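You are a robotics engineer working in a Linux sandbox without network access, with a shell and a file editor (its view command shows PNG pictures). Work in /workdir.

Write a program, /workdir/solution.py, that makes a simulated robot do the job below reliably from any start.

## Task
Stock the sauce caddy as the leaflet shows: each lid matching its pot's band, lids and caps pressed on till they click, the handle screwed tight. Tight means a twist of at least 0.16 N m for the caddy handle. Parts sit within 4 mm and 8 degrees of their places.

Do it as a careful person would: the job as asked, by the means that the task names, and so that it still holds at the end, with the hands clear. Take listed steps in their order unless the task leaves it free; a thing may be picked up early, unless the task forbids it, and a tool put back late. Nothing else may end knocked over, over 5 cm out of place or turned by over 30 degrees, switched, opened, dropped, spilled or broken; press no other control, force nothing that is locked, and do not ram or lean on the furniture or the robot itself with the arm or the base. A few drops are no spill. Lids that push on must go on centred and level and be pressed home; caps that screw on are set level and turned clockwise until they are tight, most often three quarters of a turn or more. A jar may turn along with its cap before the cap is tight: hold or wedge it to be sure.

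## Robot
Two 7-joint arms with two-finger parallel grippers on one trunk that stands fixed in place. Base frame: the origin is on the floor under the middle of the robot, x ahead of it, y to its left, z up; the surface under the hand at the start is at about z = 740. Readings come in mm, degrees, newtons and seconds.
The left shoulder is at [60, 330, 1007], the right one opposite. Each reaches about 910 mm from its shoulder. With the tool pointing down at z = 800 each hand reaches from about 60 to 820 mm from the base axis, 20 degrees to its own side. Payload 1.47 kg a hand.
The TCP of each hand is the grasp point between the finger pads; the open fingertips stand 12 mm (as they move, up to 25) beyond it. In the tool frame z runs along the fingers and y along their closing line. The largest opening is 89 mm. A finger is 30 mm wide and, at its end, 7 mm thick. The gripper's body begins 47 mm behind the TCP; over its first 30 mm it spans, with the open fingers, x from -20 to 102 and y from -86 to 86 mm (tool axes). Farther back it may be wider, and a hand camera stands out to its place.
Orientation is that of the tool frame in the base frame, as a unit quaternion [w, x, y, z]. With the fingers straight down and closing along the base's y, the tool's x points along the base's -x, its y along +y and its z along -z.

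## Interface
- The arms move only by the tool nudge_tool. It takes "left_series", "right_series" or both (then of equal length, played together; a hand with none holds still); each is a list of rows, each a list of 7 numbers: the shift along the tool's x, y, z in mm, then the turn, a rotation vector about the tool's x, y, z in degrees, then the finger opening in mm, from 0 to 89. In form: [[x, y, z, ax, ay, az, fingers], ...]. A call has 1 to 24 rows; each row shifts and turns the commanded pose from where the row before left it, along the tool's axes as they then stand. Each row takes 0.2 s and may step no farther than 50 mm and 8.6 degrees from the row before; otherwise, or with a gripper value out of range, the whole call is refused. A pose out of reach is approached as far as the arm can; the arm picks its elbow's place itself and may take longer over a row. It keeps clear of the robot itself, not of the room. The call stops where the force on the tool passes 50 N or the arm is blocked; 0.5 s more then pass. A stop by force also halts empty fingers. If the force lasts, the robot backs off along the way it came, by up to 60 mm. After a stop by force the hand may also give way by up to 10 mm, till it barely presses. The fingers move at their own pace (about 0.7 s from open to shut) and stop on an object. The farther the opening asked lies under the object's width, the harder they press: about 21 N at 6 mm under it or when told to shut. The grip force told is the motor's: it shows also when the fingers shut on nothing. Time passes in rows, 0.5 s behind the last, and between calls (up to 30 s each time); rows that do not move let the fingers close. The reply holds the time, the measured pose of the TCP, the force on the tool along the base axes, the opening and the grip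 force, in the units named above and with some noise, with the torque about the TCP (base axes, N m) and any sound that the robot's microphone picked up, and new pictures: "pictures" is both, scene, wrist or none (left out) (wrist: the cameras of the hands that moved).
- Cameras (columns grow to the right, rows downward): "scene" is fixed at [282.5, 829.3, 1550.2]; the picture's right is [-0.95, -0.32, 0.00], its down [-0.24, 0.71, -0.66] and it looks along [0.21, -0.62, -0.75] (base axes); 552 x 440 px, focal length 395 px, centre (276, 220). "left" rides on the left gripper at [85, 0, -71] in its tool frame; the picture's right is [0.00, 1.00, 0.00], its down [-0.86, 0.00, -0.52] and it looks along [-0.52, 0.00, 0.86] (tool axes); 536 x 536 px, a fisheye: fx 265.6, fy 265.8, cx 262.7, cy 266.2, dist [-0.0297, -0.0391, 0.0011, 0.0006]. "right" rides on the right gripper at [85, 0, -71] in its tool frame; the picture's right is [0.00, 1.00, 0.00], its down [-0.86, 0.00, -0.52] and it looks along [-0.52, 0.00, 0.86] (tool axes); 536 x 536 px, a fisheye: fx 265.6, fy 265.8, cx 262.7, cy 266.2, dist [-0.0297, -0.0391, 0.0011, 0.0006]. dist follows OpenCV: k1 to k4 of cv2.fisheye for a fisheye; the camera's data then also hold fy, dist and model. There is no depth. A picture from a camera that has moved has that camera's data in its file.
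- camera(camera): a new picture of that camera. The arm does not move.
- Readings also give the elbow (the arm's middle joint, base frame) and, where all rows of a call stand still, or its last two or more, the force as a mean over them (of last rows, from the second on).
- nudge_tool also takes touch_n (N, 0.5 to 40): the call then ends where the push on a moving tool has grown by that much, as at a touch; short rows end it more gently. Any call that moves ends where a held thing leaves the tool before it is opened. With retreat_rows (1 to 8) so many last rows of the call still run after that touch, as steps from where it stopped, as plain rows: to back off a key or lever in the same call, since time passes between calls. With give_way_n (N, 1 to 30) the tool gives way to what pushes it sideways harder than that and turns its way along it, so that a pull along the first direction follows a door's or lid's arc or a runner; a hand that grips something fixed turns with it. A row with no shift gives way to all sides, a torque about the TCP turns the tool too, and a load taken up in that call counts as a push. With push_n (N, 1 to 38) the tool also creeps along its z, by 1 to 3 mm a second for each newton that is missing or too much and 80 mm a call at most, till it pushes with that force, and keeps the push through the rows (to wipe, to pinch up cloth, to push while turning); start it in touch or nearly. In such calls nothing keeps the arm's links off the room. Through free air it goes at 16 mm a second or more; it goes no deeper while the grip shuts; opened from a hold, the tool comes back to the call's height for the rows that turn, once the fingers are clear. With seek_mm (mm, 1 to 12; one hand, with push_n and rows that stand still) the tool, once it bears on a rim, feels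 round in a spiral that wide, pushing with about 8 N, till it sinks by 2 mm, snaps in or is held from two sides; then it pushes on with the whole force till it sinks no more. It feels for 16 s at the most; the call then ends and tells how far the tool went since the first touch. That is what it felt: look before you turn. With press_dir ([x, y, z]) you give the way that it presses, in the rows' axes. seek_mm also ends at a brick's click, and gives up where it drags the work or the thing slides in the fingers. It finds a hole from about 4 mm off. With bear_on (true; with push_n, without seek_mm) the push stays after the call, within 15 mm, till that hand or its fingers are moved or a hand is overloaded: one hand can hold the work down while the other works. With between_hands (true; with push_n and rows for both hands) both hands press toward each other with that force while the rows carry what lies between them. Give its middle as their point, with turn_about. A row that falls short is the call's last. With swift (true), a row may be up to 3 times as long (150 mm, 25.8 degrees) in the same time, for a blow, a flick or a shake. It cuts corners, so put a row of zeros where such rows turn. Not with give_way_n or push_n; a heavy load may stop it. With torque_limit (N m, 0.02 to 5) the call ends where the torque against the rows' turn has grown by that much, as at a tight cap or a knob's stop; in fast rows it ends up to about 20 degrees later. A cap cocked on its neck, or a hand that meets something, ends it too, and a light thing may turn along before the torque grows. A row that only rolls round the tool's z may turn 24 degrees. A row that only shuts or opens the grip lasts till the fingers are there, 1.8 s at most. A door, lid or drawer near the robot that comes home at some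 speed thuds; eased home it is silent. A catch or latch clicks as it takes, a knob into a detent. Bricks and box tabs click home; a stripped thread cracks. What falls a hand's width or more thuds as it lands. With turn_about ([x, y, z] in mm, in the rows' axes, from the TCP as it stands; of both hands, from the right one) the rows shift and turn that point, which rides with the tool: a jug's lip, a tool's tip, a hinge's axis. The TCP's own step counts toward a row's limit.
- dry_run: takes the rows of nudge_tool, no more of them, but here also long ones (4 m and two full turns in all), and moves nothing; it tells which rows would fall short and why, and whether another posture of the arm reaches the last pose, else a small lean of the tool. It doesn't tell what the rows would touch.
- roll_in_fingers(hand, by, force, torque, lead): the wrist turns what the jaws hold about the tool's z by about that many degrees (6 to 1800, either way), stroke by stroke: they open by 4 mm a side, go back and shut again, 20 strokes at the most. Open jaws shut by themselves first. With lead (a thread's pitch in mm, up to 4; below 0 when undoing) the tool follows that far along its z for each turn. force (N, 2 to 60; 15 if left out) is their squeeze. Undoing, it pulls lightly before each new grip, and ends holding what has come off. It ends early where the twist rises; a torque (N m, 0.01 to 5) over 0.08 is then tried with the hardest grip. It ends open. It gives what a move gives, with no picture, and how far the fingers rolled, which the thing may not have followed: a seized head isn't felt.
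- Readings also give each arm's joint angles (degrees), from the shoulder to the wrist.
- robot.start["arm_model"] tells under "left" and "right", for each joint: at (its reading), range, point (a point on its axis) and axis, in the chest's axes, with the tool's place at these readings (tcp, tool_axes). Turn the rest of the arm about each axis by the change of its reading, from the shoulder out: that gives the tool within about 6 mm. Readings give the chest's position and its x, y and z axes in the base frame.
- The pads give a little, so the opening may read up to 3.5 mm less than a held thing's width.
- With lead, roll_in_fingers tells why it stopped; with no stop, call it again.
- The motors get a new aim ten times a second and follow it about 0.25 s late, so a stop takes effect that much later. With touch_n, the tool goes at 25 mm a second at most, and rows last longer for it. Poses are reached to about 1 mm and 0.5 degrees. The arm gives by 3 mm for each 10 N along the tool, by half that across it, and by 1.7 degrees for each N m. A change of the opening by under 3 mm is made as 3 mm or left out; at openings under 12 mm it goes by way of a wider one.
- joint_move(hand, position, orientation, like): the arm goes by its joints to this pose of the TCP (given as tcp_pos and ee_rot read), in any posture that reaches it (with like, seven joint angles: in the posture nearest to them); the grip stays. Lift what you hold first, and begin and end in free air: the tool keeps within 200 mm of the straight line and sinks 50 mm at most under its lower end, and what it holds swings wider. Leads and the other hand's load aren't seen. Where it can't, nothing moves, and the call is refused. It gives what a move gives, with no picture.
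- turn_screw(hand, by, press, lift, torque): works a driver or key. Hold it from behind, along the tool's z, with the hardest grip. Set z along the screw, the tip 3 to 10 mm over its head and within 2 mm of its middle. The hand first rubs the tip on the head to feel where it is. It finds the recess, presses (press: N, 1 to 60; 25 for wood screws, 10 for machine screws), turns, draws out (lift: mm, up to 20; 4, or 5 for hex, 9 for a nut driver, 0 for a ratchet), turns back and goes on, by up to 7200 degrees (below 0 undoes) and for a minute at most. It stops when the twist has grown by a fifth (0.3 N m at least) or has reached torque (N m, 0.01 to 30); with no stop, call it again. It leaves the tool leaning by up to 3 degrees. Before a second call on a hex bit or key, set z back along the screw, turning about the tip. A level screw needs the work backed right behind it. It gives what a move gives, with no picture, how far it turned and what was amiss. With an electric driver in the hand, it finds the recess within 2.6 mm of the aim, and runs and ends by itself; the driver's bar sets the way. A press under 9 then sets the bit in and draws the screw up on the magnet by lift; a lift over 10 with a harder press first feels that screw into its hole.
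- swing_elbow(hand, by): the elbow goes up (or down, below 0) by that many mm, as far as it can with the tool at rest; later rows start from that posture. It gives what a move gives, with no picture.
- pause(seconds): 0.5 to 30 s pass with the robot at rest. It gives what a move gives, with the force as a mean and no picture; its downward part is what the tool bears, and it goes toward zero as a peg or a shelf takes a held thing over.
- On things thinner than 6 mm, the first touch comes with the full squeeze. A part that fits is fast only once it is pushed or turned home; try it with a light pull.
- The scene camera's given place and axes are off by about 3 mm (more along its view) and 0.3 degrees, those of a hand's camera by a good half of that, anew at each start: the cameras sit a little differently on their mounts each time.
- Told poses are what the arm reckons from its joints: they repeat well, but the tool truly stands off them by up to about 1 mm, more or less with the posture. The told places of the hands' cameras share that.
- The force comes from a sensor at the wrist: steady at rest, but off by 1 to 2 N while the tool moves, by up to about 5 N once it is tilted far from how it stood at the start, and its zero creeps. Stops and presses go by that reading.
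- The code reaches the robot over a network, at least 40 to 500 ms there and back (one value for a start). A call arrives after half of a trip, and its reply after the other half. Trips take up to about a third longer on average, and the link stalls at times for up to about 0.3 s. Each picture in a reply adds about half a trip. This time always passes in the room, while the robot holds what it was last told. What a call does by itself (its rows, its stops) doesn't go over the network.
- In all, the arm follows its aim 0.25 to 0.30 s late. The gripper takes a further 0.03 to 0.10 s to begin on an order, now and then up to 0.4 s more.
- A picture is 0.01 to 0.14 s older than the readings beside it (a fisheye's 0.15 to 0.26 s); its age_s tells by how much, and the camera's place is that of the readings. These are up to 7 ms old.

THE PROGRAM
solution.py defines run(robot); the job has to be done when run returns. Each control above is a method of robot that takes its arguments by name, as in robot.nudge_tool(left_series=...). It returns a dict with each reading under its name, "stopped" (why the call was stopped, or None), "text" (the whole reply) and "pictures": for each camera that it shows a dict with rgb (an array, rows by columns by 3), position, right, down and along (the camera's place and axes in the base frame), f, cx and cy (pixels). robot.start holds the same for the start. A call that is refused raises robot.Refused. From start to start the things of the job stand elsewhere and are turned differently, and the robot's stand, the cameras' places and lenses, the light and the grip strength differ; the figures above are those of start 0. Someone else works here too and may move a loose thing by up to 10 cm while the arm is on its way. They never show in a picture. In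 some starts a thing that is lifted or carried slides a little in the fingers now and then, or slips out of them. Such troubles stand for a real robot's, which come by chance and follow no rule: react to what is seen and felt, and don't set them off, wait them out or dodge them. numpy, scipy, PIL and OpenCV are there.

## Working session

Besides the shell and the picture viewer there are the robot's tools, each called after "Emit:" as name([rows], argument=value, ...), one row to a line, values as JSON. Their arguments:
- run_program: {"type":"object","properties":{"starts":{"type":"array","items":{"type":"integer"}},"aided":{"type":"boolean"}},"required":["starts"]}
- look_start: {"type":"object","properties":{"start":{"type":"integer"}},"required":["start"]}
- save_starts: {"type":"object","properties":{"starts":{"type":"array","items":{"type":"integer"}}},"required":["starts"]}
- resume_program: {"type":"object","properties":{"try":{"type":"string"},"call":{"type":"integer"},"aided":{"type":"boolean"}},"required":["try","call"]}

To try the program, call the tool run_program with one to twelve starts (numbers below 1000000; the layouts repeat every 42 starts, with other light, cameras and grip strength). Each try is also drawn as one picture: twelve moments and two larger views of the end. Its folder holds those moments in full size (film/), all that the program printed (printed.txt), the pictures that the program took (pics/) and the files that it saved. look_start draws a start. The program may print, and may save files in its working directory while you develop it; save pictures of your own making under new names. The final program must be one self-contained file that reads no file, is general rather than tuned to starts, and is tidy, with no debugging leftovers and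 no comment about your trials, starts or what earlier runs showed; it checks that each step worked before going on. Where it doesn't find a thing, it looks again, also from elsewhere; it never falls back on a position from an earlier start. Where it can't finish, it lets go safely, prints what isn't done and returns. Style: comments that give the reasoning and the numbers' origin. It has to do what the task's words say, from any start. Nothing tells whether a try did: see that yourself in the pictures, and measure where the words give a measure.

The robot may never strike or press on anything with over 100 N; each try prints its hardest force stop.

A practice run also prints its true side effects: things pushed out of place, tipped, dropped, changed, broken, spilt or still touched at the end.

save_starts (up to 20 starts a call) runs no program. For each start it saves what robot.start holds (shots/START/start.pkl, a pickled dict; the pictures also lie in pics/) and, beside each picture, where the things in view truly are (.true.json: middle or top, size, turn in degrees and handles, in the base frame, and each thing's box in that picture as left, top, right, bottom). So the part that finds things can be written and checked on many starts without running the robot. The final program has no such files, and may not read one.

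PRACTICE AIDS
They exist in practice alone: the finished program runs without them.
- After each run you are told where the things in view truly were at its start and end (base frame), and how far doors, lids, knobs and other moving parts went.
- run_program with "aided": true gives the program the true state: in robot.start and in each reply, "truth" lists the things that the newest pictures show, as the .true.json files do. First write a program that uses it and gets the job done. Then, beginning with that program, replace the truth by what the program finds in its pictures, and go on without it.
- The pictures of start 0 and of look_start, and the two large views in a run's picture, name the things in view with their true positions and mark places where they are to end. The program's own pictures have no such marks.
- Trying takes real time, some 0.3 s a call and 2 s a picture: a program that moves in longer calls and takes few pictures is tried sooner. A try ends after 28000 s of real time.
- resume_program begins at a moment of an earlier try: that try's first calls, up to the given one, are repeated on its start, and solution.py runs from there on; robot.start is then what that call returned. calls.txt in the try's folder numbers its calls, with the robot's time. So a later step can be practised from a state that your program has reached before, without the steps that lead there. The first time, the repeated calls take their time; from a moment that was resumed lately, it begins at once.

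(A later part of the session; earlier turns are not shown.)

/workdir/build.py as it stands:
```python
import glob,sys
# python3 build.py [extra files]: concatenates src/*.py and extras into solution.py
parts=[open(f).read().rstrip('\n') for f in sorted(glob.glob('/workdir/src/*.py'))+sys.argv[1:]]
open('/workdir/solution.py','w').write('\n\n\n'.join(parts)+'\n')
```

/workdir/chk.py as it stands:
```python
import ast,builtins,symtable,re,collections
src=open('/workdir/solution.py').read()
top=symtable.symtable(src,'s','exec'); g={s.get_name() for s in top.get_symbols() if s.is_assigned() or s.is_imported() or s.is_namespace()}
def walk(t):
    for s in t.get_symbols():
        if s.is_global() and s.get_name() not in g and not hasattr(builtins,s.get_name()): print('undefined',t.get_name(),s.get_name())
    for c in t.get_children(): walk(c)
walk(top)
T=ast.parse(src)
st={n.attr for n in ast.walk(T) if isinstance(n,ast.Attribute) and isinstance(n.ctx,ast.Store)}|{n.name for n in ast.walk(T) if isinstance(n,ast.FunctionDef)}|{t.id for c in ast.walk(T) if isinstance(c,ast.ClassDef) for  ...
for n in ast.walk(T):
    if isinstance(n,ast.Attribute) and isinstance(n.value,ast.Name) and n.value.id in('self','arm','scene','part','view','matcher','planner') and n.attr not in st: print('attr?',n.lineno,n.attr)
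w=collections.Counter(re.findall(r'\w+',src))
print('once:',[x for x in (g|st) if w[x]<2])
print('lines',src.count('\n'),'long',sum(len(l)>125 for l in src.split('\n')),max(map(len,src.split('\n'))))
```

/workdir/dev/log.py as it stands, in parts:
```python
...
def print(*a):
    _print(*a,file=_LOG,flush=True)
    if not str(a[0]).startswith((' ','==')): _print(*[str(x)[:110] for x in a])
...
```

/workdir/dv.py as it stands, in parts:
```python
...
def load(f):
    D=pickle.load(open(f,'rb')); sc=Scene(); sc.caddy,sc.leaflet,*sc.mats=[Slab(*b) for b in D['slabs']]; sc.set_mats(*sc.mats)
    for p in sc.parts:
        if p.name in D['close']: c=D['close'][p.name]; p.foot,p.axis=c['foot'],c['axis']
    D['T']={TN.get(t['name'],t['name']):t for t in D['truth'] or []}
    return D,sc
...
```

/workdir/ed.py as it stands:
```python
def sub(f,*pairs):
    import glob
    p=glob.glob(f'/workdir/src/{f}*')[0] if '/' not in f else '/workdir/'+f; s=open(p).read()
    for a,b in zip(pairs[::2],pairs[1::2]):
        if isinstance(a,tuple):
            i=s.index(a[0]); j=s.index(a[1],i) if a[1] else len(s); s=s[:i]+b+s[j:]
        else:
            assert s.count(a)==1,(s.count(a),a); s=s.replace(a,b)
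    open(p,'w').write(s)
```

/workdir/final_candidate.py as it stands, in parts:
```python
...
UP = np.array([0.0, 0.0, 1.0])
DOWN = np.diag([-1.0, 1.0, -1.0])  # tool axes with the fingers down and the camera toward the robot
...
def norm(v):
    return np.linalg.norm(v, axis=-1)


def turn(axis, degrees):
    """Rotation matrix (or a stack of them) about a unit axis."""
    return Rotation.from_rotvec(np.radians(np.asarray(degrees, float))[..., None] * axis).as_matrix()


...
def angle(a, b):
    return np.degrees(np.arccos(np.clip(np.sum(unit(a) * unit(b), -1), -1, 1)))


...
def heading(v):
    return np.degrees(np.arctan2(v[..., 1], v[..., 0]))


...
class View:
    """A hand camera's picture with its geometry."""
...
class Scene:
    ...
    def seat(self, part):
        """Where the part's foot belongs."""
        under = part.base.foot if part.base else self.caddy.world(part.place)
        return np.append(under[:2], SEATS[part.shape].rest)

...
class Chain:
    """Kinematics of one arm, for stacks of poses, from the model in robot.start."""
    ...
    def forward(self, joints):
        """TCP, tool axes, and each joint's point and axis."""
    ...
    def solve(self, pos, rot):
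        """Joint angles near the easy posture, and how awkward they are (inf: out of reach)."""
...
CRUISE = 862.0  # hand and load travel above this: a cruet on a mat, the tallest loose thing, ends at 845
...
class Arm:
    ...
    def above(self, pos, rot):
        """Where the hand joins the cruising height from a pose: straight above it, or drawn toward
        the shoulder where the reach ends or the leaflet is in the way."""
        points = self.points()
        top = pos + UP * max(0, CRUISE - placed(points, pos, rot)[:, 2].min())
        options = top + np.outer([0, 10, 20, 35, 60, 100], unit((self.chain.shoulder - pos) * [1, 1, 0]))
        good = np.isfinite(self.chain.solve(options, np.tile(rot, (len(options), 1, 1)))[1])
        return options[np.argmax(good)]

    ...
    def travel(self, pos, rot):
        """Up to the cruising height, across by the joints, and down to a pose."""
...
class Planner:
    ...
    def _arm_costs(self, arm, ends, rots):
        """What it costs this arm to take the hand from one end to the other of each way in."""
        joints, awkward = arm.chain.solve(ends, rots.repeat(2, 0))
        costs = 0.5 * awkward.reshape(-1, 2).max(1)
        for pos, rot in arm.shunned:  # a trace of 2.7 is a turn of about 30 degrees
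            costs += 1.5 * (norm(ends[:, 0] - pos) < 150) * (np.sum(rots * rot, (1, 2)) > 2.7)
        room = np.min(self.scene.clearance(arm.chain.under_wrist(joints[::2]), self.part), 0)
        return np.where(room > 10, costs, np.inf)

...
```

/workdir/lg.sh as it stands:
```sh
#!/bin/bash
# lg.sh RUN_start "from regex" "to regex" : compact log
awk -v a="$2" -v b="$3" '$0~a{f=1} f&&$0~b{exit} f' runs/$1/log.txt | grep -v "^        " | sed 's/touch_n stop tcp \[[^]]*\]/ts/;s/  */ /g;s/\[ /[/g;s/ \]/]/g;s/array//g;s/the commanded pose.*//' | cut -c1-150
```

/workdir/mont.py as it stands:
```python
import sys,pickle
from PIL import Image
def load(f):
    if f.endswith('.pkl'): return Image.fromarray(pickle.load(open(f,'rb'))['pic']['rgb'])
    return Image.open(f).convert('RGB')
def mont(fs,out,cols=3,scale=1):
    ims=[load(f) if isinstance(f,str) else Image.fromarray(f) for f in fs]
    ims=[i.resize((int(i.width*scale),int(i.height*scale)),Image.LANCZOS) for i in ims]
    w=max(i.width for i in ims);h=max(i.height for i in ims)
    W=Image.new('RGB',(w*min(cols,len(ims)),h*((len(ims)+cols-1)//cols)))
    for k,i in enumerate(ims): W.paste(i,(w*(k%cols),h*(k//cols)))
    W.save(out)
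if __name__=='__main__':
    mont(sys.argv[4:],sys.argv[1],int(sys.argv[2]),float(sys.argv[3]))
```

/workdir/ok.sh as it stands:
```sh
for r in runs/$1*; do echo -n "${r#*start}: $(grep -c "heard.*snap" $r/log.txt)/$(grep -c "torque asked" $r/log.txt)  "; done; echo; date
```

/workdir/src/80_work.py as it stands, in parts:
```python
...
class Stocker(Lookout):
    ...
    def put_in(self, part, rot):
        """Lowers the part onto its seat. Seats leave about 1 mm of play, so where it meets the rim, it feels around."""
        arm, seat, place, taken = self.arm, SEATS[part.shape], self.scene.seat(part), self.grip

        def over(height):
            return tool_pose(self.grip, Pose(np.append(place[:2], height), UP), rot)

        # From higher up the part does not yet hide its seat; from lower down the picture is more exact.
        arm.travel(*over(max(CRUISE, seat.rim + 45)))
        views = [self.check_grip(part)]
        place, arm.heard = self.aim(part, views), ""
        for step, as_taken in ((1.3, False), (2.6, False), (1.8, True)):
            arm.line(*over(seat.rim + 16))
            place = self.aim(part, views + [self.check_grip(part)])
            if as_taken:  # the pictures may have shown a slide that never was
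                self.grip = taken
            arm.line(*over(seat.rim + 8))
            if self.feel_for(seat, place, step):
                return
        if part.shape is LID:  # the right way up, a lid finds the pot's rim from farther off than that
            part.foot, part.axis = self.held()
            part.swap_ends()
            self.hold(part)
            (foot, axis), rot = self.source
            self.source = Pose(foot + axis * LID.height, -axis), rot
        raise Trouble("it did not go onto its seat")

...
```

```bash
cd /workdir; R=runs/039_start630002; ls $R; cat $R/pics/$(ls $R/pics | grep json | head -20 | tail -1) | head -40; cat mkres.py; cat dev/res.py | head -30 | cut -c1-250; python3 - <<'E'
import json,glob,os
R='/workdir/runs/039_start630002'
F=sorted(glob.glob(R+'/pics/*t.json'),key=lambda f:int(os.path.basename(f).split('_')[0]))
print(len(F))
E
```

```text
calls.txt
film
film.png
pics
printed.txt
solution.py
{"position": [552.7, 215.6, 934.4], "right": [0.9331, 0.3596, 0.0016], "down": [0.3073, -0.7999, 0.5154], "along": [0.1865, -0.4805, -0.857], "f": 265.6, "cx": 262.7, "cy": 266.2, "fy": 265.8, "dist": [-0.0297, -0.0391, 0.0011, 0.0006], "model": "fisheye", "age_s": 0.197}# mkres.py RUN stockname index -> dev/res.py (state for resume_program)
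from dv import *
import base64
R,P=rec(sys.argv[1]); r=[r for r in R if r[0]=='stock' and r[1]==sys.argv[2]][int(sys.argv[3])]; print('call',r[2])
open('dev/res.py','w').write(f'''
import base64
_ST,_MO=pickle.loads(base64.b64decode({base64.b64encode(pickle.dumps(r[3:5]))}))
def _survey(s):
    sc=s.scene; sc.caddy,sc.leaflet,*m=[Slab(*b) for b in _ST['slabs']]; sc.set_mats(*m)
    for p in sc.parts: p.score,p.foot,p.axis,p.done=_ST['parts'][p.name]; p.proven=p.score*(p.name=={sys.argv[2]!r})
    for a,m in zip(s.arms,_MO): a.mount=m
Stocker.survey=_survey
_AM=pickle.loads(base64.b64decode({base64.b64encode(pickle.dumps(pickle.load(open('shots/0/start.pkl','rb'))['arm_model']))}))
@_wrap(Arm,'__init__')
def _(o,s,r,*a): r.start.setdefault('arm_model',_AM); o(s,r,*a)
@_wrap(Stocker,'stock')
def _(o,s,p,*a):
    if p.name in {sys.argv[2:]!r} and _N[0]<100: o(s,p,*a)
''')

import base64
_ST,_MO=pickle.loads(base64.b64decode(b'gASV6AsAAAAAAAB9lCiMBXNsYWJzlF2UKIwWbnVtcHkuX2NvcmUubXVsdGlhcnJheZSMDF9yZWNvbnN0cnVjdJSTlIwFbnVtcHmUjAduZGFycmF5lJOUSwCFlEMBYpSHlFKUKEsBSwOFlGgGjAVkdHlwZZSTlIwCZjiUiYiHlFKUKEsDjAE8lE5OTkr/////Sv////9LAHSUYolDGK
def _survey(s):
    sc=s.scene; sc.caddy,sc.leaflet,*m=[Slab(*b) for b in _ST['slabs']]; sc.set_mats(*m)
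    for p in sc.parts: p.score,p.foot,p.axis,p.done=_ST['parts'][p.name]; p.proven=p.score*(p.name=='handle')
    for a,m in zip(s.arms,_MO): a.mount=m
Stocker.survey=_survey
_AM=pickle.loads(base64.b64decode(b'gASVrQYAAAAAAAB9lCiMBGxlZnSUfZQojAJhdJRdlChHQFQwo9cKPXFHwDacKPXCj1xHwEx1wo9cKPZHQF8HCj1wo9dHwDQZmZmZmZpHQFF3Cj1wo9dHwGJaj1wo9cNljAVyYW5nZZRdlChdlChHwGXgAAAAAABHQGXgAAAAAABlXZQoR8BdAAAAAAAAR0BdgAAAAAAAZV2UKEfAZeAAAA
@_wrap(Arm,'__init__')
def _(o,s,r,*a): r.start.setdefault('arm_model',_AM); o(s,r,*a)
@_wrap(Stocker,'stock')
def _(o,s,p,*a):
    if p.name in ['handle', '0'] and _N[0]<100: o(s,p,*a)
_ST['parts']['handle']=(0.4,np.array([532,-186,761.]),-unit([.98,.21,-.03]),False); _MO=[np.zeros(6)]*2
@_wrap(Arm,'call')
def _(o,s,c,**k):
    x=o(s,c,**k); print('      at',s.name,'J' if 'like' in k else 'n',s.pos.round(),s.joints.round()); return x
@_wrap(Stocker,'stock')
def _(o,s,p,again):
    if not again: o(s,p,again)
219
```

View /workdir/runs/039_start630002/film.png

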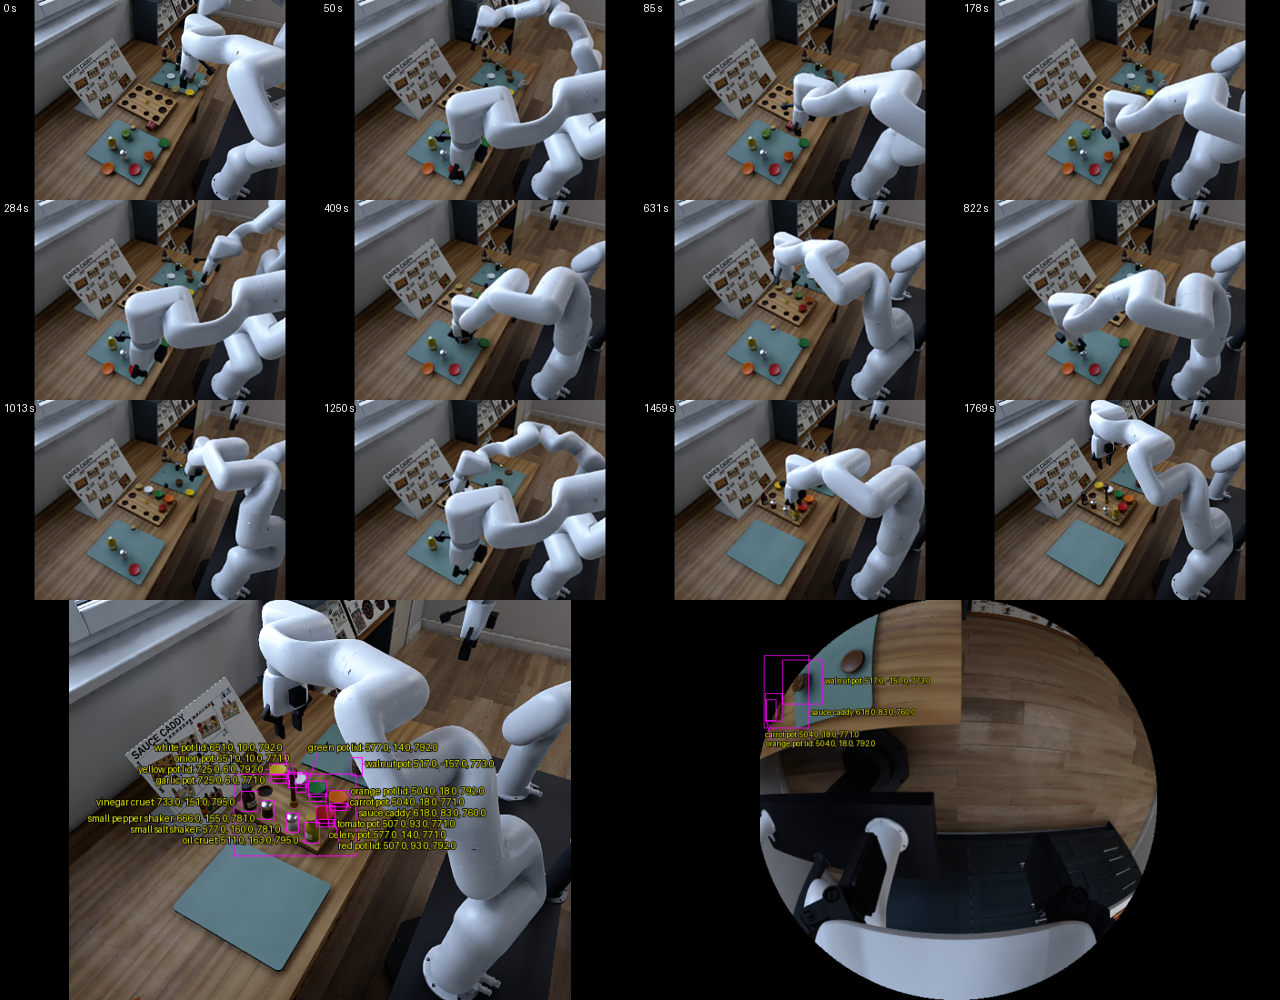

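```bash
cd /workdir && cat > t34.py <<'E'
from dv import *
import json
R='/workdir/runs/'+sys.argv[1]
F=sorted(glob.glob(R+'/pics/*t.json'),key=lambda f:int(os.path.basename(f).split('_')[0]))
for f in F:
    n=int(os.path.basename(f).split('_')[0])
    if int(sys.argv[2])<=n<=int(sys.argv[3]):
        p=json.load(open(f)); tool=np.array([p[k] for k in('right','down','along')]).T@View.AXES
        print(os.path.basename(f)[:-5],(np.array(p['position'])-tool@View.PLACE).round(),'yaw',round(heading(tool[:,0])),'lean',round(angle(tool[:,2],-UP)))
E
python3 t34.py 039_start630002 290 520; awk '$1>=290 && $1<=400{printf "%s:%s%s ",$1,$2,substr($4,1,1)}' runs/039_start630002/calls.txt
```

```text
299_left [614.  82. 925.] yaw -144 lean 0
301_left [617.  89. 925.] yaw 96 lean 0
304_right [ 458. -274.  880.] yaw -106 lean 0
307_right [ 514. -222.  880.] yaw 13 lean 0
309_right [ 441. -200.  880.] yaw 133 lean 0
313_left [ 472. -230.  832.] yaw -75 lean 0
319_left [614.  82. 925.] yaw -144 lean 0
322_left [618.  88. 926.] yaw 96 lean 0
325_right [ 458. -274.  880.] yaw -107 lean 0
327_right [ 514. -221.  880.] yaw 14 lean 0
329_right [ 440. -199.  880.] yaw 134 lean 0
333_left [ 515. -154.  830.] yaw 15 lean 0
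342_left [ 516. -154.  830.] yaw 15 lean 0
352_left [614.  82. 926.] yaw -144 lean 0
355_left [617.  88. 926.] yaw 96 lean 0
358_right [ 508. -198.  881.] yaw -99 lean 0
360_right [ 557. -139.  881.] yaw 21 lean 0
362_right [ 481. -127.  880.] yaw 141 lean 0
366_left [ 514. -156.  831.] yaw -120 lean 0
375_left [ 515. -155.  829.] yaw -120 lean 1
385_left [614.  82. 926.] yaw -144 lean 0
387_left [617.  89. 926.] yaw 96 lean 0
391_right [ 508. -200.  880.] yaw -99 lean 0
393_right [ 557. -140.  880.] yaw 21 lean 0
395_right [ 481. -128.  880.] yaw 141 lean 0
399_left [ 516. -155.  831.] yaw 60 lean 0
405_left [727.  81. 905.] yaw 75 lean 1
409_left [ 515. -156.  829.] yaw 60 lean 1
420_left [615.  82. 927.] yaw -144 lean 0
422_left [617.  89. 926.] yaw 96 lean 0
425_right [ 509. -200.  881.] yaw -99 lean 0
427_right [ 558. -140.  880.] yaw 21 lean 0
430_right [ 482. -128.  881.] yaw 141 lean 0
434_left [ 517. -155.  831.] yaw -165 lean 0
442_left [ 516. -156.  828.] yaw -165 lean 0
452_left [555. 455. 893.] yaw -99 lean 0
455_left [589. 531. 886.] yaw 21 lean 15
457_left [512. 565. 893.] yaw 141 lean 0
460_left [566. 527. 804.] yaw 90 lean 17
465_left [503.  19. 886.] yaw -30 lean 0
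467_left [502.  20. 833.] yaw -30 lean 0
472_left [503.  20. 833.] yaw -30 lean 1
487_left [358. 223. 892.] yaw -129 lean 0
489_left [427. 272. 886.] yaw -9 lean 15
491_left [377. 339. 892.] yaw 111 lean 0
494_left [398. 272. 802.] yaw -134 lean 15
499_left [576.  15. 886.] yaw -30 lean 0
501_left [577.  14. 835.] yaw -30 lean 0
506_left [577.  15. 832.] yaw -30 lean 1
290:596.0n 291:597.0n 292:599.3n 293:601.0n 294:602.6n 295:603.9j 296:604.8n 297:606.6j 298:607.9n 299:608.9n 300:610.1n 301:613.0n 302:614.2n 303:615.4n 304:616.4n 305:617.4n 306:618.2n 307:622.7j 308:624.0n 309:625.0n 310:630.7j 311:631.7n 312:636.8j 313:640.6j 314:641.6n 315:644.8j 316:645.8n 317:649.1j 318:650.1n 319:655.5j 320:658.7j 321:660.5n 322:661.5n 323:663.8n 324:665.5n 325:666.9n 326:668.2j 327:669.2n 328:670.7j 329:672.7n 330:674.5n 331:675.6n 332:678.6n 333:679.8n 334:681.0n 335:682.0n 336:683.0n 337:683.9n 338:685.7j 339:686.9n 340:687.9n 341:693.6j 342:694.6n 343:699.5j 344:703.3j 345:704.3n 346:707.5j 347:708.5n 348:711.8j 349:712.8n 350:718.0j 351:721.8j 352:722.8n 353:723.8n 354:726.3n 355:728.2n 356:729.6n 357:730.9j 358:732.4n 359:733.6n 360:734.5n 361:736.9j 362:738.8n 363:739.8n 364:741.0n 365:743.9n 366:745.1n 367:746.3n 368:747.3n 369:748.3n 370:749.1n 371:754.4j 372:755.6n 373:756.6n 374:762.3j 375:763.3n 376:768.3j 377:772.2j 378:773.1n 379:776.4j 380:777.4n 381:780.7j 382:781.7n 383:787.1j 384:789.7j 385:790.9n 386:791.9n 387:794.2n 388:795.9n 389:797.3n 390:799.5j 391:801.2n 392:802.8j 393:804.2n 394:805.2n 395:806.9n 396:810.0n 397:812.0n 398:813.2n 399:814.2n 400:815.4n 
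```

Emit:
save_starts(starts=[630002])

```text
shots/630002: start.pkl, pics/000_scene.true.json, pics/000_right.true.json, pics/000_left.true.json
```

```bash
cd /workdir && cat > t35.py <<'E'
from dv import *
for n in (2,630002):
    s=pickle.load(open(f'shots/{n}/start.pkl','rb')); print(n,s['chest position'],s['chest axes'])
    c=Chain(s['arm_model']['left'],np.array(s['chest position']),np.array(s['chest axes'])); print(c.shoulder)
    for z in (791,828,860,905):
        pos=np.array([729.5,79,z]); j,a=c.solve(pos,turn(UP,75-180)@DOWN); t,_,p,_=c.forward(j)
        print(z,j.round(),a,'stretch',norm(p[:,5]-c.shoulder),'miss',t-pos)
print(c.range)
E
python3 t35.py; grep -n "SEATS" -A6 src/40_scene.py | head -30
```

```text
2 [0.2, 0.1, 1007.0] [[1.0, 0.0004, 0.0], [-0.0004, 1.0, 0.0], [0.0, 0.0, 1.0]]
[  60.07  330.12 1007.  ]
791 [[21. 67.  0. 42. -0. 71. 96.]] [2.76] stretch [639.77] miss [[-0.  0. -0.]]
828 [[21. 65.  0. 39. -0. 76. 96.]] [3.42] stretch [642.61] miss [[-0.  0. -0.]]
860 [[21. 66.  0. 32. -0. 82. 96.]] [inf] stretch [646.77] miss [[-0.  0. -0.]]
905 [[21. 67.  0. 23. -0. 89. 96.]] [inf] stretch [648.88] miss [[-2.81  1.06 -0.68]]
630002 [0.1, 0.0, 1007.2] [[1.0, 0.0004, 0.0], [-0.0004, 1.0, 0.0], [0.0, 0.0, 1.0]]
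[  59.97  330.02 1007.2 ]
791 [[21. 67.  0. 42. -0. 71. 96.]] [2.75] stretch [639.75] miss [[-0.09  0.07 -0.  ]]
828 [[21. 65.  0. 39. -0. 76. 96.]] [3.41] stretch [642.58] miss [[-0.09  0.07 -0.  ]]
860 [[21. 66.  0. 32. -0. 82. 96.]] [inf] stretch [646.73] miss [[-0.09  0.07 -0.  ]]
905 [[21. 67.  0. 23. -0. 89. 96.]] [inf] stretch [648.85] miss [[-2.89  1.12 -0.68]]
[[-175.  175.]
 [-116.  118.]
 [-175.  175.]
 [  -3.  181.]
 [-175.  175.]
 [ -95.  178.]
 [-175.  175.]]
98:        return np.append(under[:2], SEATS[part.shape].rest)
99-
100-    def in_place(self, part):
101-        return norm(part.foot - self.seat(part)) < 4 and angle(part.axis, UP) < 8
102-
103-    def move_caddy(self, caddy):
104-        """Takes a newer fit of the caddy; what is in it goes along."""
```

```bash
cd /workdir && python3 - <<'E'
from ed import sub
sub('80','''        arm.travel(*over(max(CRUISE, seat.rim + 45)))
''','''        pos, rot = over(seat.rim + 45)
        arm.travel(arm.above(pos, rot), rot)
''')
sub('60','''        for pos, rot in arm.shunned:  # a trace of 2.7 is a turn of about 30 degrees
            costs += 1.5 * (norm(ends[:, 0] - pos) < 150) * (np.sum(rots * rot, (1, 2)) > 2.7)
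''','''        # After trouble another side is tried first, then another lean or the other arm.
        for pos, rot in arm.shunned:
            same_side, same_lean = angle(rots[..., 0], rot[:, 0]) < 32, angle(rots[..., 2], rot[:, 2]) < 8
            costs += (norm(ends[:, 0] - pos) < 150) * (1.0 * same_side + 0.5 * same_lean)
''')
sub('50','''        the shoulder where the reach ends or the leaflet is in the way."""''','''        the shoulder where the reach ends."""''')
E
python3 build.py && python3 chk.py && python3 build.py dev/log.py
```

```text
once: []
lines 1738 long 0 120
```

Emit:
run_program(starts=[630002,630023,630026,630029,630032,630036,630041])

```text
start 630002: the program ran to its end; ended at 1472 s after 766 calls; force stops 0; side effects: none; picture: runs/041_start630002/film.png
truly, at the start (base frame, mm): sauce caddy middle [617.0, 83.0, 760.0], turned -3.0 degrees; carrot pot middle [423.0, 388.0, 773.0], turned -114.0 degrees; celery pot middle [590.0, 336.0, 773.0], turned 166.0 degrees; onion pot middle [379.0, -227.0, 769.0], turned 38.0 degrees; garlic pot middle [511.0, -92.0, 770.0], turned -71.0 degrees; tomato pot middle [509.0, 221.0, 764.0], turned -3.0 degrees; walnut pot middle [470.0, -233.0, 773.0], turned -71.0 degrees; oil cruet middle [611.0, 421.0, 797.0], turned 156.0 degrees; vinegar cruet middle [738.0, -367.0, 787.0], turned -102.0 degrees; small salt shaker middle [528.0, 440.0, 783.0], turned -117.0 degrees; small pepper shaker middle [598.0, -303.0, 783.0], turned 127.0 degrees; orange pot lid middle [565.0, 521.0, 754.0], turned -103.0 degrees; green pot lid middle [400.0, 275.0, 753.0], turned 166.0 degrees; white pot lid middle [603.0, -210.0, 756.0], turned -135.0 degrees; yellow pot lid middle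 [427.0, -125.0, 756.0], turned -171.0 degrees; red pot lid middle [453.0, 465.0, 756.0], turned 86.0 degrees
truly, at the end (base frame, mm): sauce caddy middle [618.0, 83.0, 760.0], turned -3.0 degrees; carrot pot middle [503.0, 19.0, 771.0], turned -143.0 degrees; celery pot middle [578.0, 13.0, 771.0], turned 92.0 degrees; onion pot middle [652.0, 10.0, 771.0], turned 171.0 degrees; garlic pot middle [725.0, 5.0, 771.0], turned -134.0 degrees; tomato pot middle [507.0, 92.0, 771.0], turned -11.0 degrees; walnut pot middle [729.0, 79.0, 771.0], turned -72.0 degrees; oil cruet middle [512.0, 163.0, 795.0], turned 126.0 degrees; vinegar cruet middle [734.0, 151.0, 795.0], turned -87.0 degrees; small salt shaker middle [577.0, 160.0, 781.0], turned -132.0 degrees; small pepper shaker middle [667.0, 155.0, 781.0], turned 172.0 degrees; orange pot lid middle [503.0, 19.0, 792.0], turned 138.0 degrees; green pot lid middle [578.0, 13.0, 792.0], turned -88.0 degrees; white pot lid middle [652.0, 10.0, 792.0], turned -135.0 degrees; yellow pot lid middle [725.0, 5.0, 792.0], turned -155.0 degrees; red pot lid middle [507.0, 92.0, 792.0], turned 42.0 degrees
The caddy is stocked.
END 766 2165.288529396057 179.941411675

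start 630023: the program ran to its end; ended at 1363 s after 716 calls; force stops 0; side effects: none; picture: runs/041_start630023/film.png
truly, at the start (base frame, mm): sauce caddy middle [526.0, 75.0, 760.0], turned -90.0 degrees; carrot pot middle [385.0, 390.0, 773.0], turned -90.0 degrees; celery pot middle [550.0, 501.0, 773.0], turned 87.0 degrees; onion pot middle [346.0, -271.0, 773.0], turned -166.0 degrees; garlic pot middle [464.0, -158.0, 773.0], turned -11.0 degrees; tomato pot middle [499.0, 279.0, 773.0], turned -108.0 degrees; walnut pot middle [551.0, -337.0, 773.0], turned 149.0 degrees; oil cruet middle [633.0, 281.0, 797.0], turned -159.0 degrees; vinegar cruet middle [660.0, -350.0, 797.0], turned -25.0 degrees; small salt shaker middle [543.0, 430.0, 783.0], turned -90.0 degrees; small pepper shaker middle [522.0, -219.0, 783.0], turned -84.0 degrees; orange pot lid middle [463.0, 390.0, 756.0], turned -90.0 degrees; green pot lid middle [383.0, 278.0, 756.0], turned 83.0 degrees; white pot lid middle [387.0, -190.0, 756.0], turned -100.0 degrees; yellow pot lid middle [359.0, -105.0, 753.0], turned -121.0 degrees; red pot lid middle [415.0, 478.0, 756.0], turned 3.0 degrees
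truly, at the end (base frame, mm): sauce caddy middle [526.0, 75.0, 760.0], turned -90.0 degrees; carrot pot middle [456.0, 186.0, 771.0], turned -101.0 degrees; celery pot middle [456.0, 113.0, 771.0], turned -3.0 degrees; onion pot middle [455.0, 39.0, 771.0], turned -150.0 degrees; garlic pot middle [456.0, -36.0, 771.0], turned 15.0 degrees; tomato pot middle [530.0, 186.0, 771.0], turned -93.0 degrees; walnut pot middle [529.0, -35.0, 771.0], turned 148.0 degrees; oil cruet middle [602.0, 187.0, 795.0], turned 156.0 degrees; vinegar cruet middle [602.0, -35.0, 795.0], turned 20.0 degrees; small salt shaker middle [601.0, 120.0, 781.0], turned -110.0 degrees; small pepper shaker middle [602.0, 31.0, 781.0], turned -84.0 degrees; orange pot lid middle [456.0, 186.0, 792.0], turned -153.0 degrees; green pot lid middle [456.0, 113.0, 792.0], turned 54.0 degrees; white pot lid middle [455.0, 39.0, 792.0], turned -77.0 degrees; yellow pot lid middle [456.0, -36.0, 792.0], turned -104.0 degrees; red pot lid middle [530.0, 186.0, 792.0], turned -44.0 degrees
carrot lid: it was moved
The caddy is stocked.
END 716 1971.3785026073456 138.47645417

start 630026: the program ran to its end; ended at 1312 s after 679 calls; force stops 0; side effects: none; picture: runs/041_start630026/film.png
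truly, at the start (base frame, mm): sauce caddy middle [500.0, 81.0, 760.0], turned -87.0 degrees; carrot pot middle [339.0, 394.0, 773.0], turned -92.0 degrees; celery pot middle [420.0, 471.0, 773.0], turned -92.0 degrees; onion pot middle [335.0, -310.0, 773.0], turned -90.0 degrees; garlic pot middle [413.0, -150.0, 773.0], turned -90.0 degrees; tomato pot middle [414.0, 311.0, 773.0], turned -92.0 degrees; walnut pot middle [305.0, -184.0, 773.0], turned -19.0 degrees; oil cruet middle [572.0, 359.0, 797.0], turned -141.0 degrees; vinegar cruet middle [644.0, -214.0, 787.0], turned 52.0 degrees; small salt shaker middle [485.0, 440.0, 783.0], turned 42.0 degrees; small pepper shaker middle [493.0, -270.0, 783.0], turned -90.0 degrees; orange pot lid middle [417.0, 391.0, 756.0], turned -92.0 degrees; green pot lid middle [306.0, 277.0, 753.0], turned -95.0 degrees; white pot lid middle [413.0, -230.0, 756.0], turned -90.0 degrees; yellow pot lid middle [309.0, -97.0, 752.0], turned -116.0 degrees; red pot lid middle [342.0, 474.0, 756.0], turned -92.0 degrees
truly, at the end (base frame, mm): sauce caddy middle [501.0, 80.0, 760.0], turned -87.0 degrees; carrot pot middle [425.0, 187.0, 771.0], turned -137.0 degrees; celery pot middle [429.0, 113.0, 771.0], turned -137.0 degrees; onion pot middle [432.0, 39.0, 771.0], turned -31.0 degrees; garlic pot middle [436.0, -34.0, 771.0], turned -90.0 degrees; tomato pot middle [499.0, 191.0, 771.0], turned -107.0 degrees; walnut pot middle [510.0, -30.0, 771.0], turned -4.0 degrees; oil cruet middle [571.0, 195.0, 795.0], turned -126.0 degrees; vinegar cruet middle [581.0, -27.0, 795.0], turned 67.0 degrees; small salt shaker middle [574.0, 128.0, 781.0], turned 27.0 degrees; small pepper shaker middle [579.0, 39.0, 781.0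], turned -75.0 degrees; orange pot lid middle [425.0, 187.0, 792.0], turned -107.0 degrees; green pot lid middle [429.0, 113.0, 792.0], turned -97.0 degrees; white pot lid middle [432.0, 39.0, 792.0], turned -75.0 degrees; yellow pot lid middle [436.0, -34.0, 792.0], turned -175.0 degrees; red pot lid middle [499.0, 191.0, 792.0], turned -122.0 degrees
The caddy is stocked.
END 679 1946.578276872635 134.089897801

start 630029: the program ran to its end; ended at 1361 s after 667 calls; force stops 0; side effects: none; picture: runs/041_start630029/film.png
truly, at the start (base frame, mm): sauce caddy middle [478.0, 80.0, 760.0], turned -90.0 degrees; carrot pot middle [335.0, 390.0, 773.0], turned -90.0 degrees; celery pot middle [413.0, 470.0, 773.0], turned -90.0 degrees; onion pot middle [310.0, -347.0, 773.0], turned -126.0 degrees; garlic pot middle [416.0, -138.0, 773.0], turned -167.0 degrees; tomato pot middle [413.0, 310.0, 773.0], turned -90.0 degrees; walnut pot middle [331.0, -223.0, 773.0], turned -91.0 degrees; oil cruet middle [592.0, 272.0, 797.0], turned 63.0 degrees; vinegar cruet middle [648.0, -340.0, 787.0], turned -158.0 degrees; small salt shaker middle [494.0, 467.0, 783.0], turned -63.0 degrees; small pepper shaker middle [489.0, -264.0, 783.0], turned -91.0 degrees; orange pot lid middle [413.0, 390.0, 756.0], turned -90.0 degrees; green pot lid middle [307.0, 296.0, 756.0], turned -150.0 degrees; white pot lid middle [415.0, -249.0, 756.0], turned -79.0 degrees; yellow pot lid middle [322.0, -93.0, 755.0], turned -175.0 degrees; red pot lid middle [318.0, 522.0, 754.0], turned 155.0 degrees
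truly, at the end (base frame, mm): sauce caddy middle [478.0, 80.0, 760.0], turned -90.0 degrees; carrot pot middle [408.0, 191.0, 771.0], turned -105.0 degrees; celery pot middle [408.0, 116.0, 771.0], turned -136.0 degrees; onion pot middle [408.0, 44.0, 771.0], turned -82.0 degrees; garlic pot middle [408.0, -31.0, 771.0], turned -167.0 degrees; tomato pot middle [482.0, 190.0, 771.0], turned -90.0 degrees; walnut pot middle [482.0, -31.0, 771.0], turned -61.0 degrees; oil cruet middle [554.0, 192.0, 795.0], turned 18.0 degrees; vinegar cruet middle [554.0, -30.0, 795.0], turned -114.0 degrees; small salt shaker middle [553.0, 125.0, 781.0], turned -93.0 degrees; small pepper shaker middle [554.0, 35.0, 781.0], turned -76.0 degrees; orange pot lid middle [408.0, 191.0, 792.0], turned -105.0 degrees; green pot lid middle [408.0, 116.0, 792.0], turned -165.0 degrees; white pot lid middle [408.0, 44.0, 792.0], turned -48.0 degrees; yellow pot lid middle [408.0, -31.0, 792.0], turned 155.0 degrees; red pot lid middle [482.0, 190.0, 792.0], turned 49.0 degrees
The caddy is stocked.
END 667 1973.8621606826782 132.841926082

start 630032: the program ran to its end; ended at 1483 s after 704 calls; force stops 0; side effects: none; picture: runs/041_start630032/film.png
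truly, at the start (base frame, mm): sauce caddy middle [480.0, 156.0, 760.0], turned -170.0 degrees; carrot pot middle [306.0, 437.0, 773.0], turned 4.0 degrees; celery pot middle [480.0, 579.0, 769.0], turned -37.0 degrees; onion pot middle [318.0, -296.0, 773.0], turned -57.0 degrees; garlic pot middle [413.0, -100.0, 773.0], turned -90.0 degrees; tomato pot middle [414.0, 338.0, 773.0], turned -1.0 degrees; walnut pot middle [312.0, -209.0, 773.0], turned 129.0 degrees; oil cruet middle [591.0, 454.0, 797.0], turned -24.0 degrees; vinegar cruet middle [634.0, -216.0, 787.0], turned 91.0 degrees; small salt shaker middle [493.0, 480.0, 783.0], turned -90.0 degrees; small pepper shaker middle [489.0, -233.0, 783.0], turned 147.0 degrees; orange pot lid middle [441.0, 412.0, 756.0], turned 109.0 degrees; green pot lid middle [316.0, 345.0, 756.0], turned -173.0 degrees; white pot lid middle [414.0, -205.0, 756.0], turned 137.0 degrees; yellow pot lid middle [329.0, -62.0, 756.0], turned -89.0 degrees; red pot lid middle [335.0, 520.0, 756.0], turned -90.0 degrees
truly, at the end (base frame, mm): sauce caddy middle [480.0, 156.0, 760.0], turned -170.0 degrees; carrot pot middle [577.0, 246.0, 771.0], turned -41.0 degrees; celery pot middle [505.0, 232.0, 771.0], turned -143.0 degrees; onion pot middle [432.0, 219.0, 771.0], turned 2.0 degrees; garlic pot middle [358.0, 206.0, 771.0], turned -60.0 degrees; tomato pot middle [591.0, 173.0, 771.0], turned -16.0 degrees; walnut pot middle [371.0, 134.0, 771.0], turned 144.0 degrees; oil cruet middle [604.0, 102.0, 795.0], turned -55.0 degrees; vinegar cruet middle [385.0, 63.0, 795.0], turned 121.0 degrees; small salt shaker middle [538.0, 91.0, 781.0], turned -120.0 degrees; small pepper shaker middle [449.0, 75.0, 781.0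], turned 162.0 degrees; orange pot lid middle [577.0, 246.0, 792.0], turned 93.0 degrees; green pot lid middle [505.0, 232.0, 792.0], turned 172.0 degrees; white pot lid middle [432.0, 219.0, 792.0], turned 171.0 degrees; yellow pot lid middle [358.0, 206.0, 792.0], turned -70.0 degrees; red pot lid middle [591.0, 173.0, 792.0], turned -135.0 degrees
The caddy is stocked.
END 704 2118.839223384857 146.703517118

start 630036: the program ran to its end; ended at 1624 s after 745 calls; force stops 0; side effects: none; picture: runs/041_start630036/film.png
truly, at the start (base frame, mm): sauce caddy middle [450.0, 80.0, 760.0], turned -164.0 degrees; carrot pot middle [342.0, 379.0, 773.0], turned -91.0 degrees; celery pot middle [421.0, 458.0, 773.0], turned -91.0 degrees; onion pot middle [302.0, -378.0, 771.0], turned -165.0 degrees; garlic pot middle [413.0, -150.0, 773.0], turned -90.0 degrees; tomato pot middle [500.0, 393.0, 773.0], turned 101.0 degrees; walnut pot middle [335.0, -230.0, 773.0], turned -90.0 degrees; oil cruet middle [608.0, 415.0, 797.0], turned 118.0 degrees; vinegar cruet middle [548.0, -123.0, 797.0], turned 35.0 degrees; small salt shaker middle [494.0, 480.0, 783.0], turned -97.0 degrees; small pepper shaker middle [501.0, -403.0, 756.0], turned 0.0 degrees; orange pot lid middle [420.0, 378.0, 756.0], turned -91.0 degrees; green pot lid middle [368.0, 281.0, 756.0], turned -4.0 degrees; white pot lid middle [413.0, -230.0, 756.0], turned -90.0 degrees; yellow pot lid middle [313.0, -150.0, 756.0], turned 80.0 degrees; red pot lid middle [313.0, 456.0, 756.0], turned 18.0 degrees
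truly, at the end (base frame, mm): sauce caddy middle [450.0, 80.0, 760.0], turned -164.0 degrees; carrot pot middle [538.0, 179.0, 771.0], turned -134.0 degrees; celery pot middle [467.0, 159.0, 771.0], turned -120.0 degrees; onion pot middle [396.0, 138.0, 771.0], turned -19.0 degrees; garlic pot middle [325.0, 117.0, 771.0], turned -45.0 degrees; tomato pot middle [559.0, 107.0, 771.0], turned 86.0 degrees; walnut pot middle [345.0, 46.0, 771.0], turned -30.0 degrees; oil cruet middle [579.0, 38.0, 795.0], turned 73.0 degrees; vinegar cruet middle [365.0, -23.0, 795.0], turned 49.0 degrees; small salt shaker middle [515.0, 20.0, 781.0], turned -127.0 degrees; small pepper shaker middle [428.0, -5.0, 781.0], turned -97.0 degrees; orange pot lid middle [538.0, 179.0, 792.0], turned -91.0 degrees; green pot lid middle [467.0, 159.0, 792.0], turned -34.0 degrees; white pot lid middle [396.0, 138.0, 792.0], turned -45.0 degrees; yellow pot lid middle [325.0, 117.0, 792.0], turned 125.0 degrees; red pot lid middle [559.0, 107.0, 792.0], turned -27.0 degrees
carrot pot: it was moved
handle: stopped in row 4 (left hand): the held thing left the tool; the commanded pose is now the measured one
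The caddy is stocked.
END 745 2279.0382418632507 148.082991613

start 630041: the program ran to its end; ended at 4010 s after 1883 calls; force stops 0; side effects: none; picture: runs/041_start630041/film.png
truly, at the start (base frame, mm): sauce caddy middle [530.0, 79.0, 760.0], turned -89.0 degrees; carrot pot middle [362.0, 392.0, 773.0], turned 78.0 degrees; celery pot middle [475.0, 474.0, 773.0], turned -96.0 degrees; onion pot middle [328.0, -333.0, 769.0], turned -105.0 degrees; garlic pot middle [463.0, -150.0, 773.0], turned -90.0 degrees; tomato pot middle [459.0, 315.0, 773.0], turned -96.0 degrees; walnut pot middle [349.0, -243.0, 773.0], turned 178.0 degrees; oil cruet middle [594.0, 295.0, 797.0], turned 37.0 degrees; vinegar cruet middle [685.0, -162.0, 787.0], turned 5.0 degrees; small salt shaker middle [540.0, 507.0, 783.0], turned 16.0 degrees; small pepper shaker middle [543.0, -270.0, 783.0], turned -90.0 degrees; orange pot lid middle [467.0, 394.0, 756.0], turned -96.0 degrees; green pot lid middle [382.0, 322.0, 756.0], turned -96.0 degrees; white pot lid middle [463.0, -230.0, 756.0], turned -90.0 degrees; yellow pot lid middle [347.0, -150.0, 756.0], turned 55.0 degrees; red pot lid middle [373.0, 494.0, 756.0], turned -157.0 degrees
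truly, at the end (base frame, mm): sauce caddy middle [530.0, 79.0, 760.0], turned -89.0 degrees; carrot pot middle [457.0, 188.0, 771.0], turned 37.0 degrees; celery pot middle [459.0, 115.0, 771.0], turned -141.0 degrees; onion pot middle [461.0, 41.0, 771.0], turned -60.0 degrees; garlic pot middle [462.0, -33.0, 771.0], turned -90.0 degrees; tomato pot middle [531.0, 190.0, 771.0], turned -95.0 degrees; walnut pot middle [536.0, -31.0, 771.0], turned 178.0 degrees; oil cruet middle [603.0, 192.0, 795.0], turned 22.0 degrees; vinegar cruet middle [608.0, -29.0, 795.0], turned -11.0 degrees; small salt shaker middle [604.0, 125.0, 781.0], turned 1.0 degrees; small pepper shaker middle [606.0, 36.0, 781.0], turned -76.0 degrees; orange pot lid middle [457.0, 188.0, 792.0], turned -96.0 degrees; green pot lid middle [459.0, 115.0, 792.0], turned -126.0 degrees; white pot lid middle [461.0, 41.0, 792.0], turned -60.0 degrees; yellow pot lid middle [462.0, -33.0, 792.0], turned 70.0 degrees; red pot lid middle [531.0, 190.0, 792.0], turned 173.0 degrees
handle: stopped (right hand): the held thing left the tool; the commanded pose is now the measured one
handle: the fingers met something
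handle: it was not found
handle: the fingers met something
handle: it was not found
handle: it was not found
Not done: handle
END 1883 5148.716671705246 693.588754221
```

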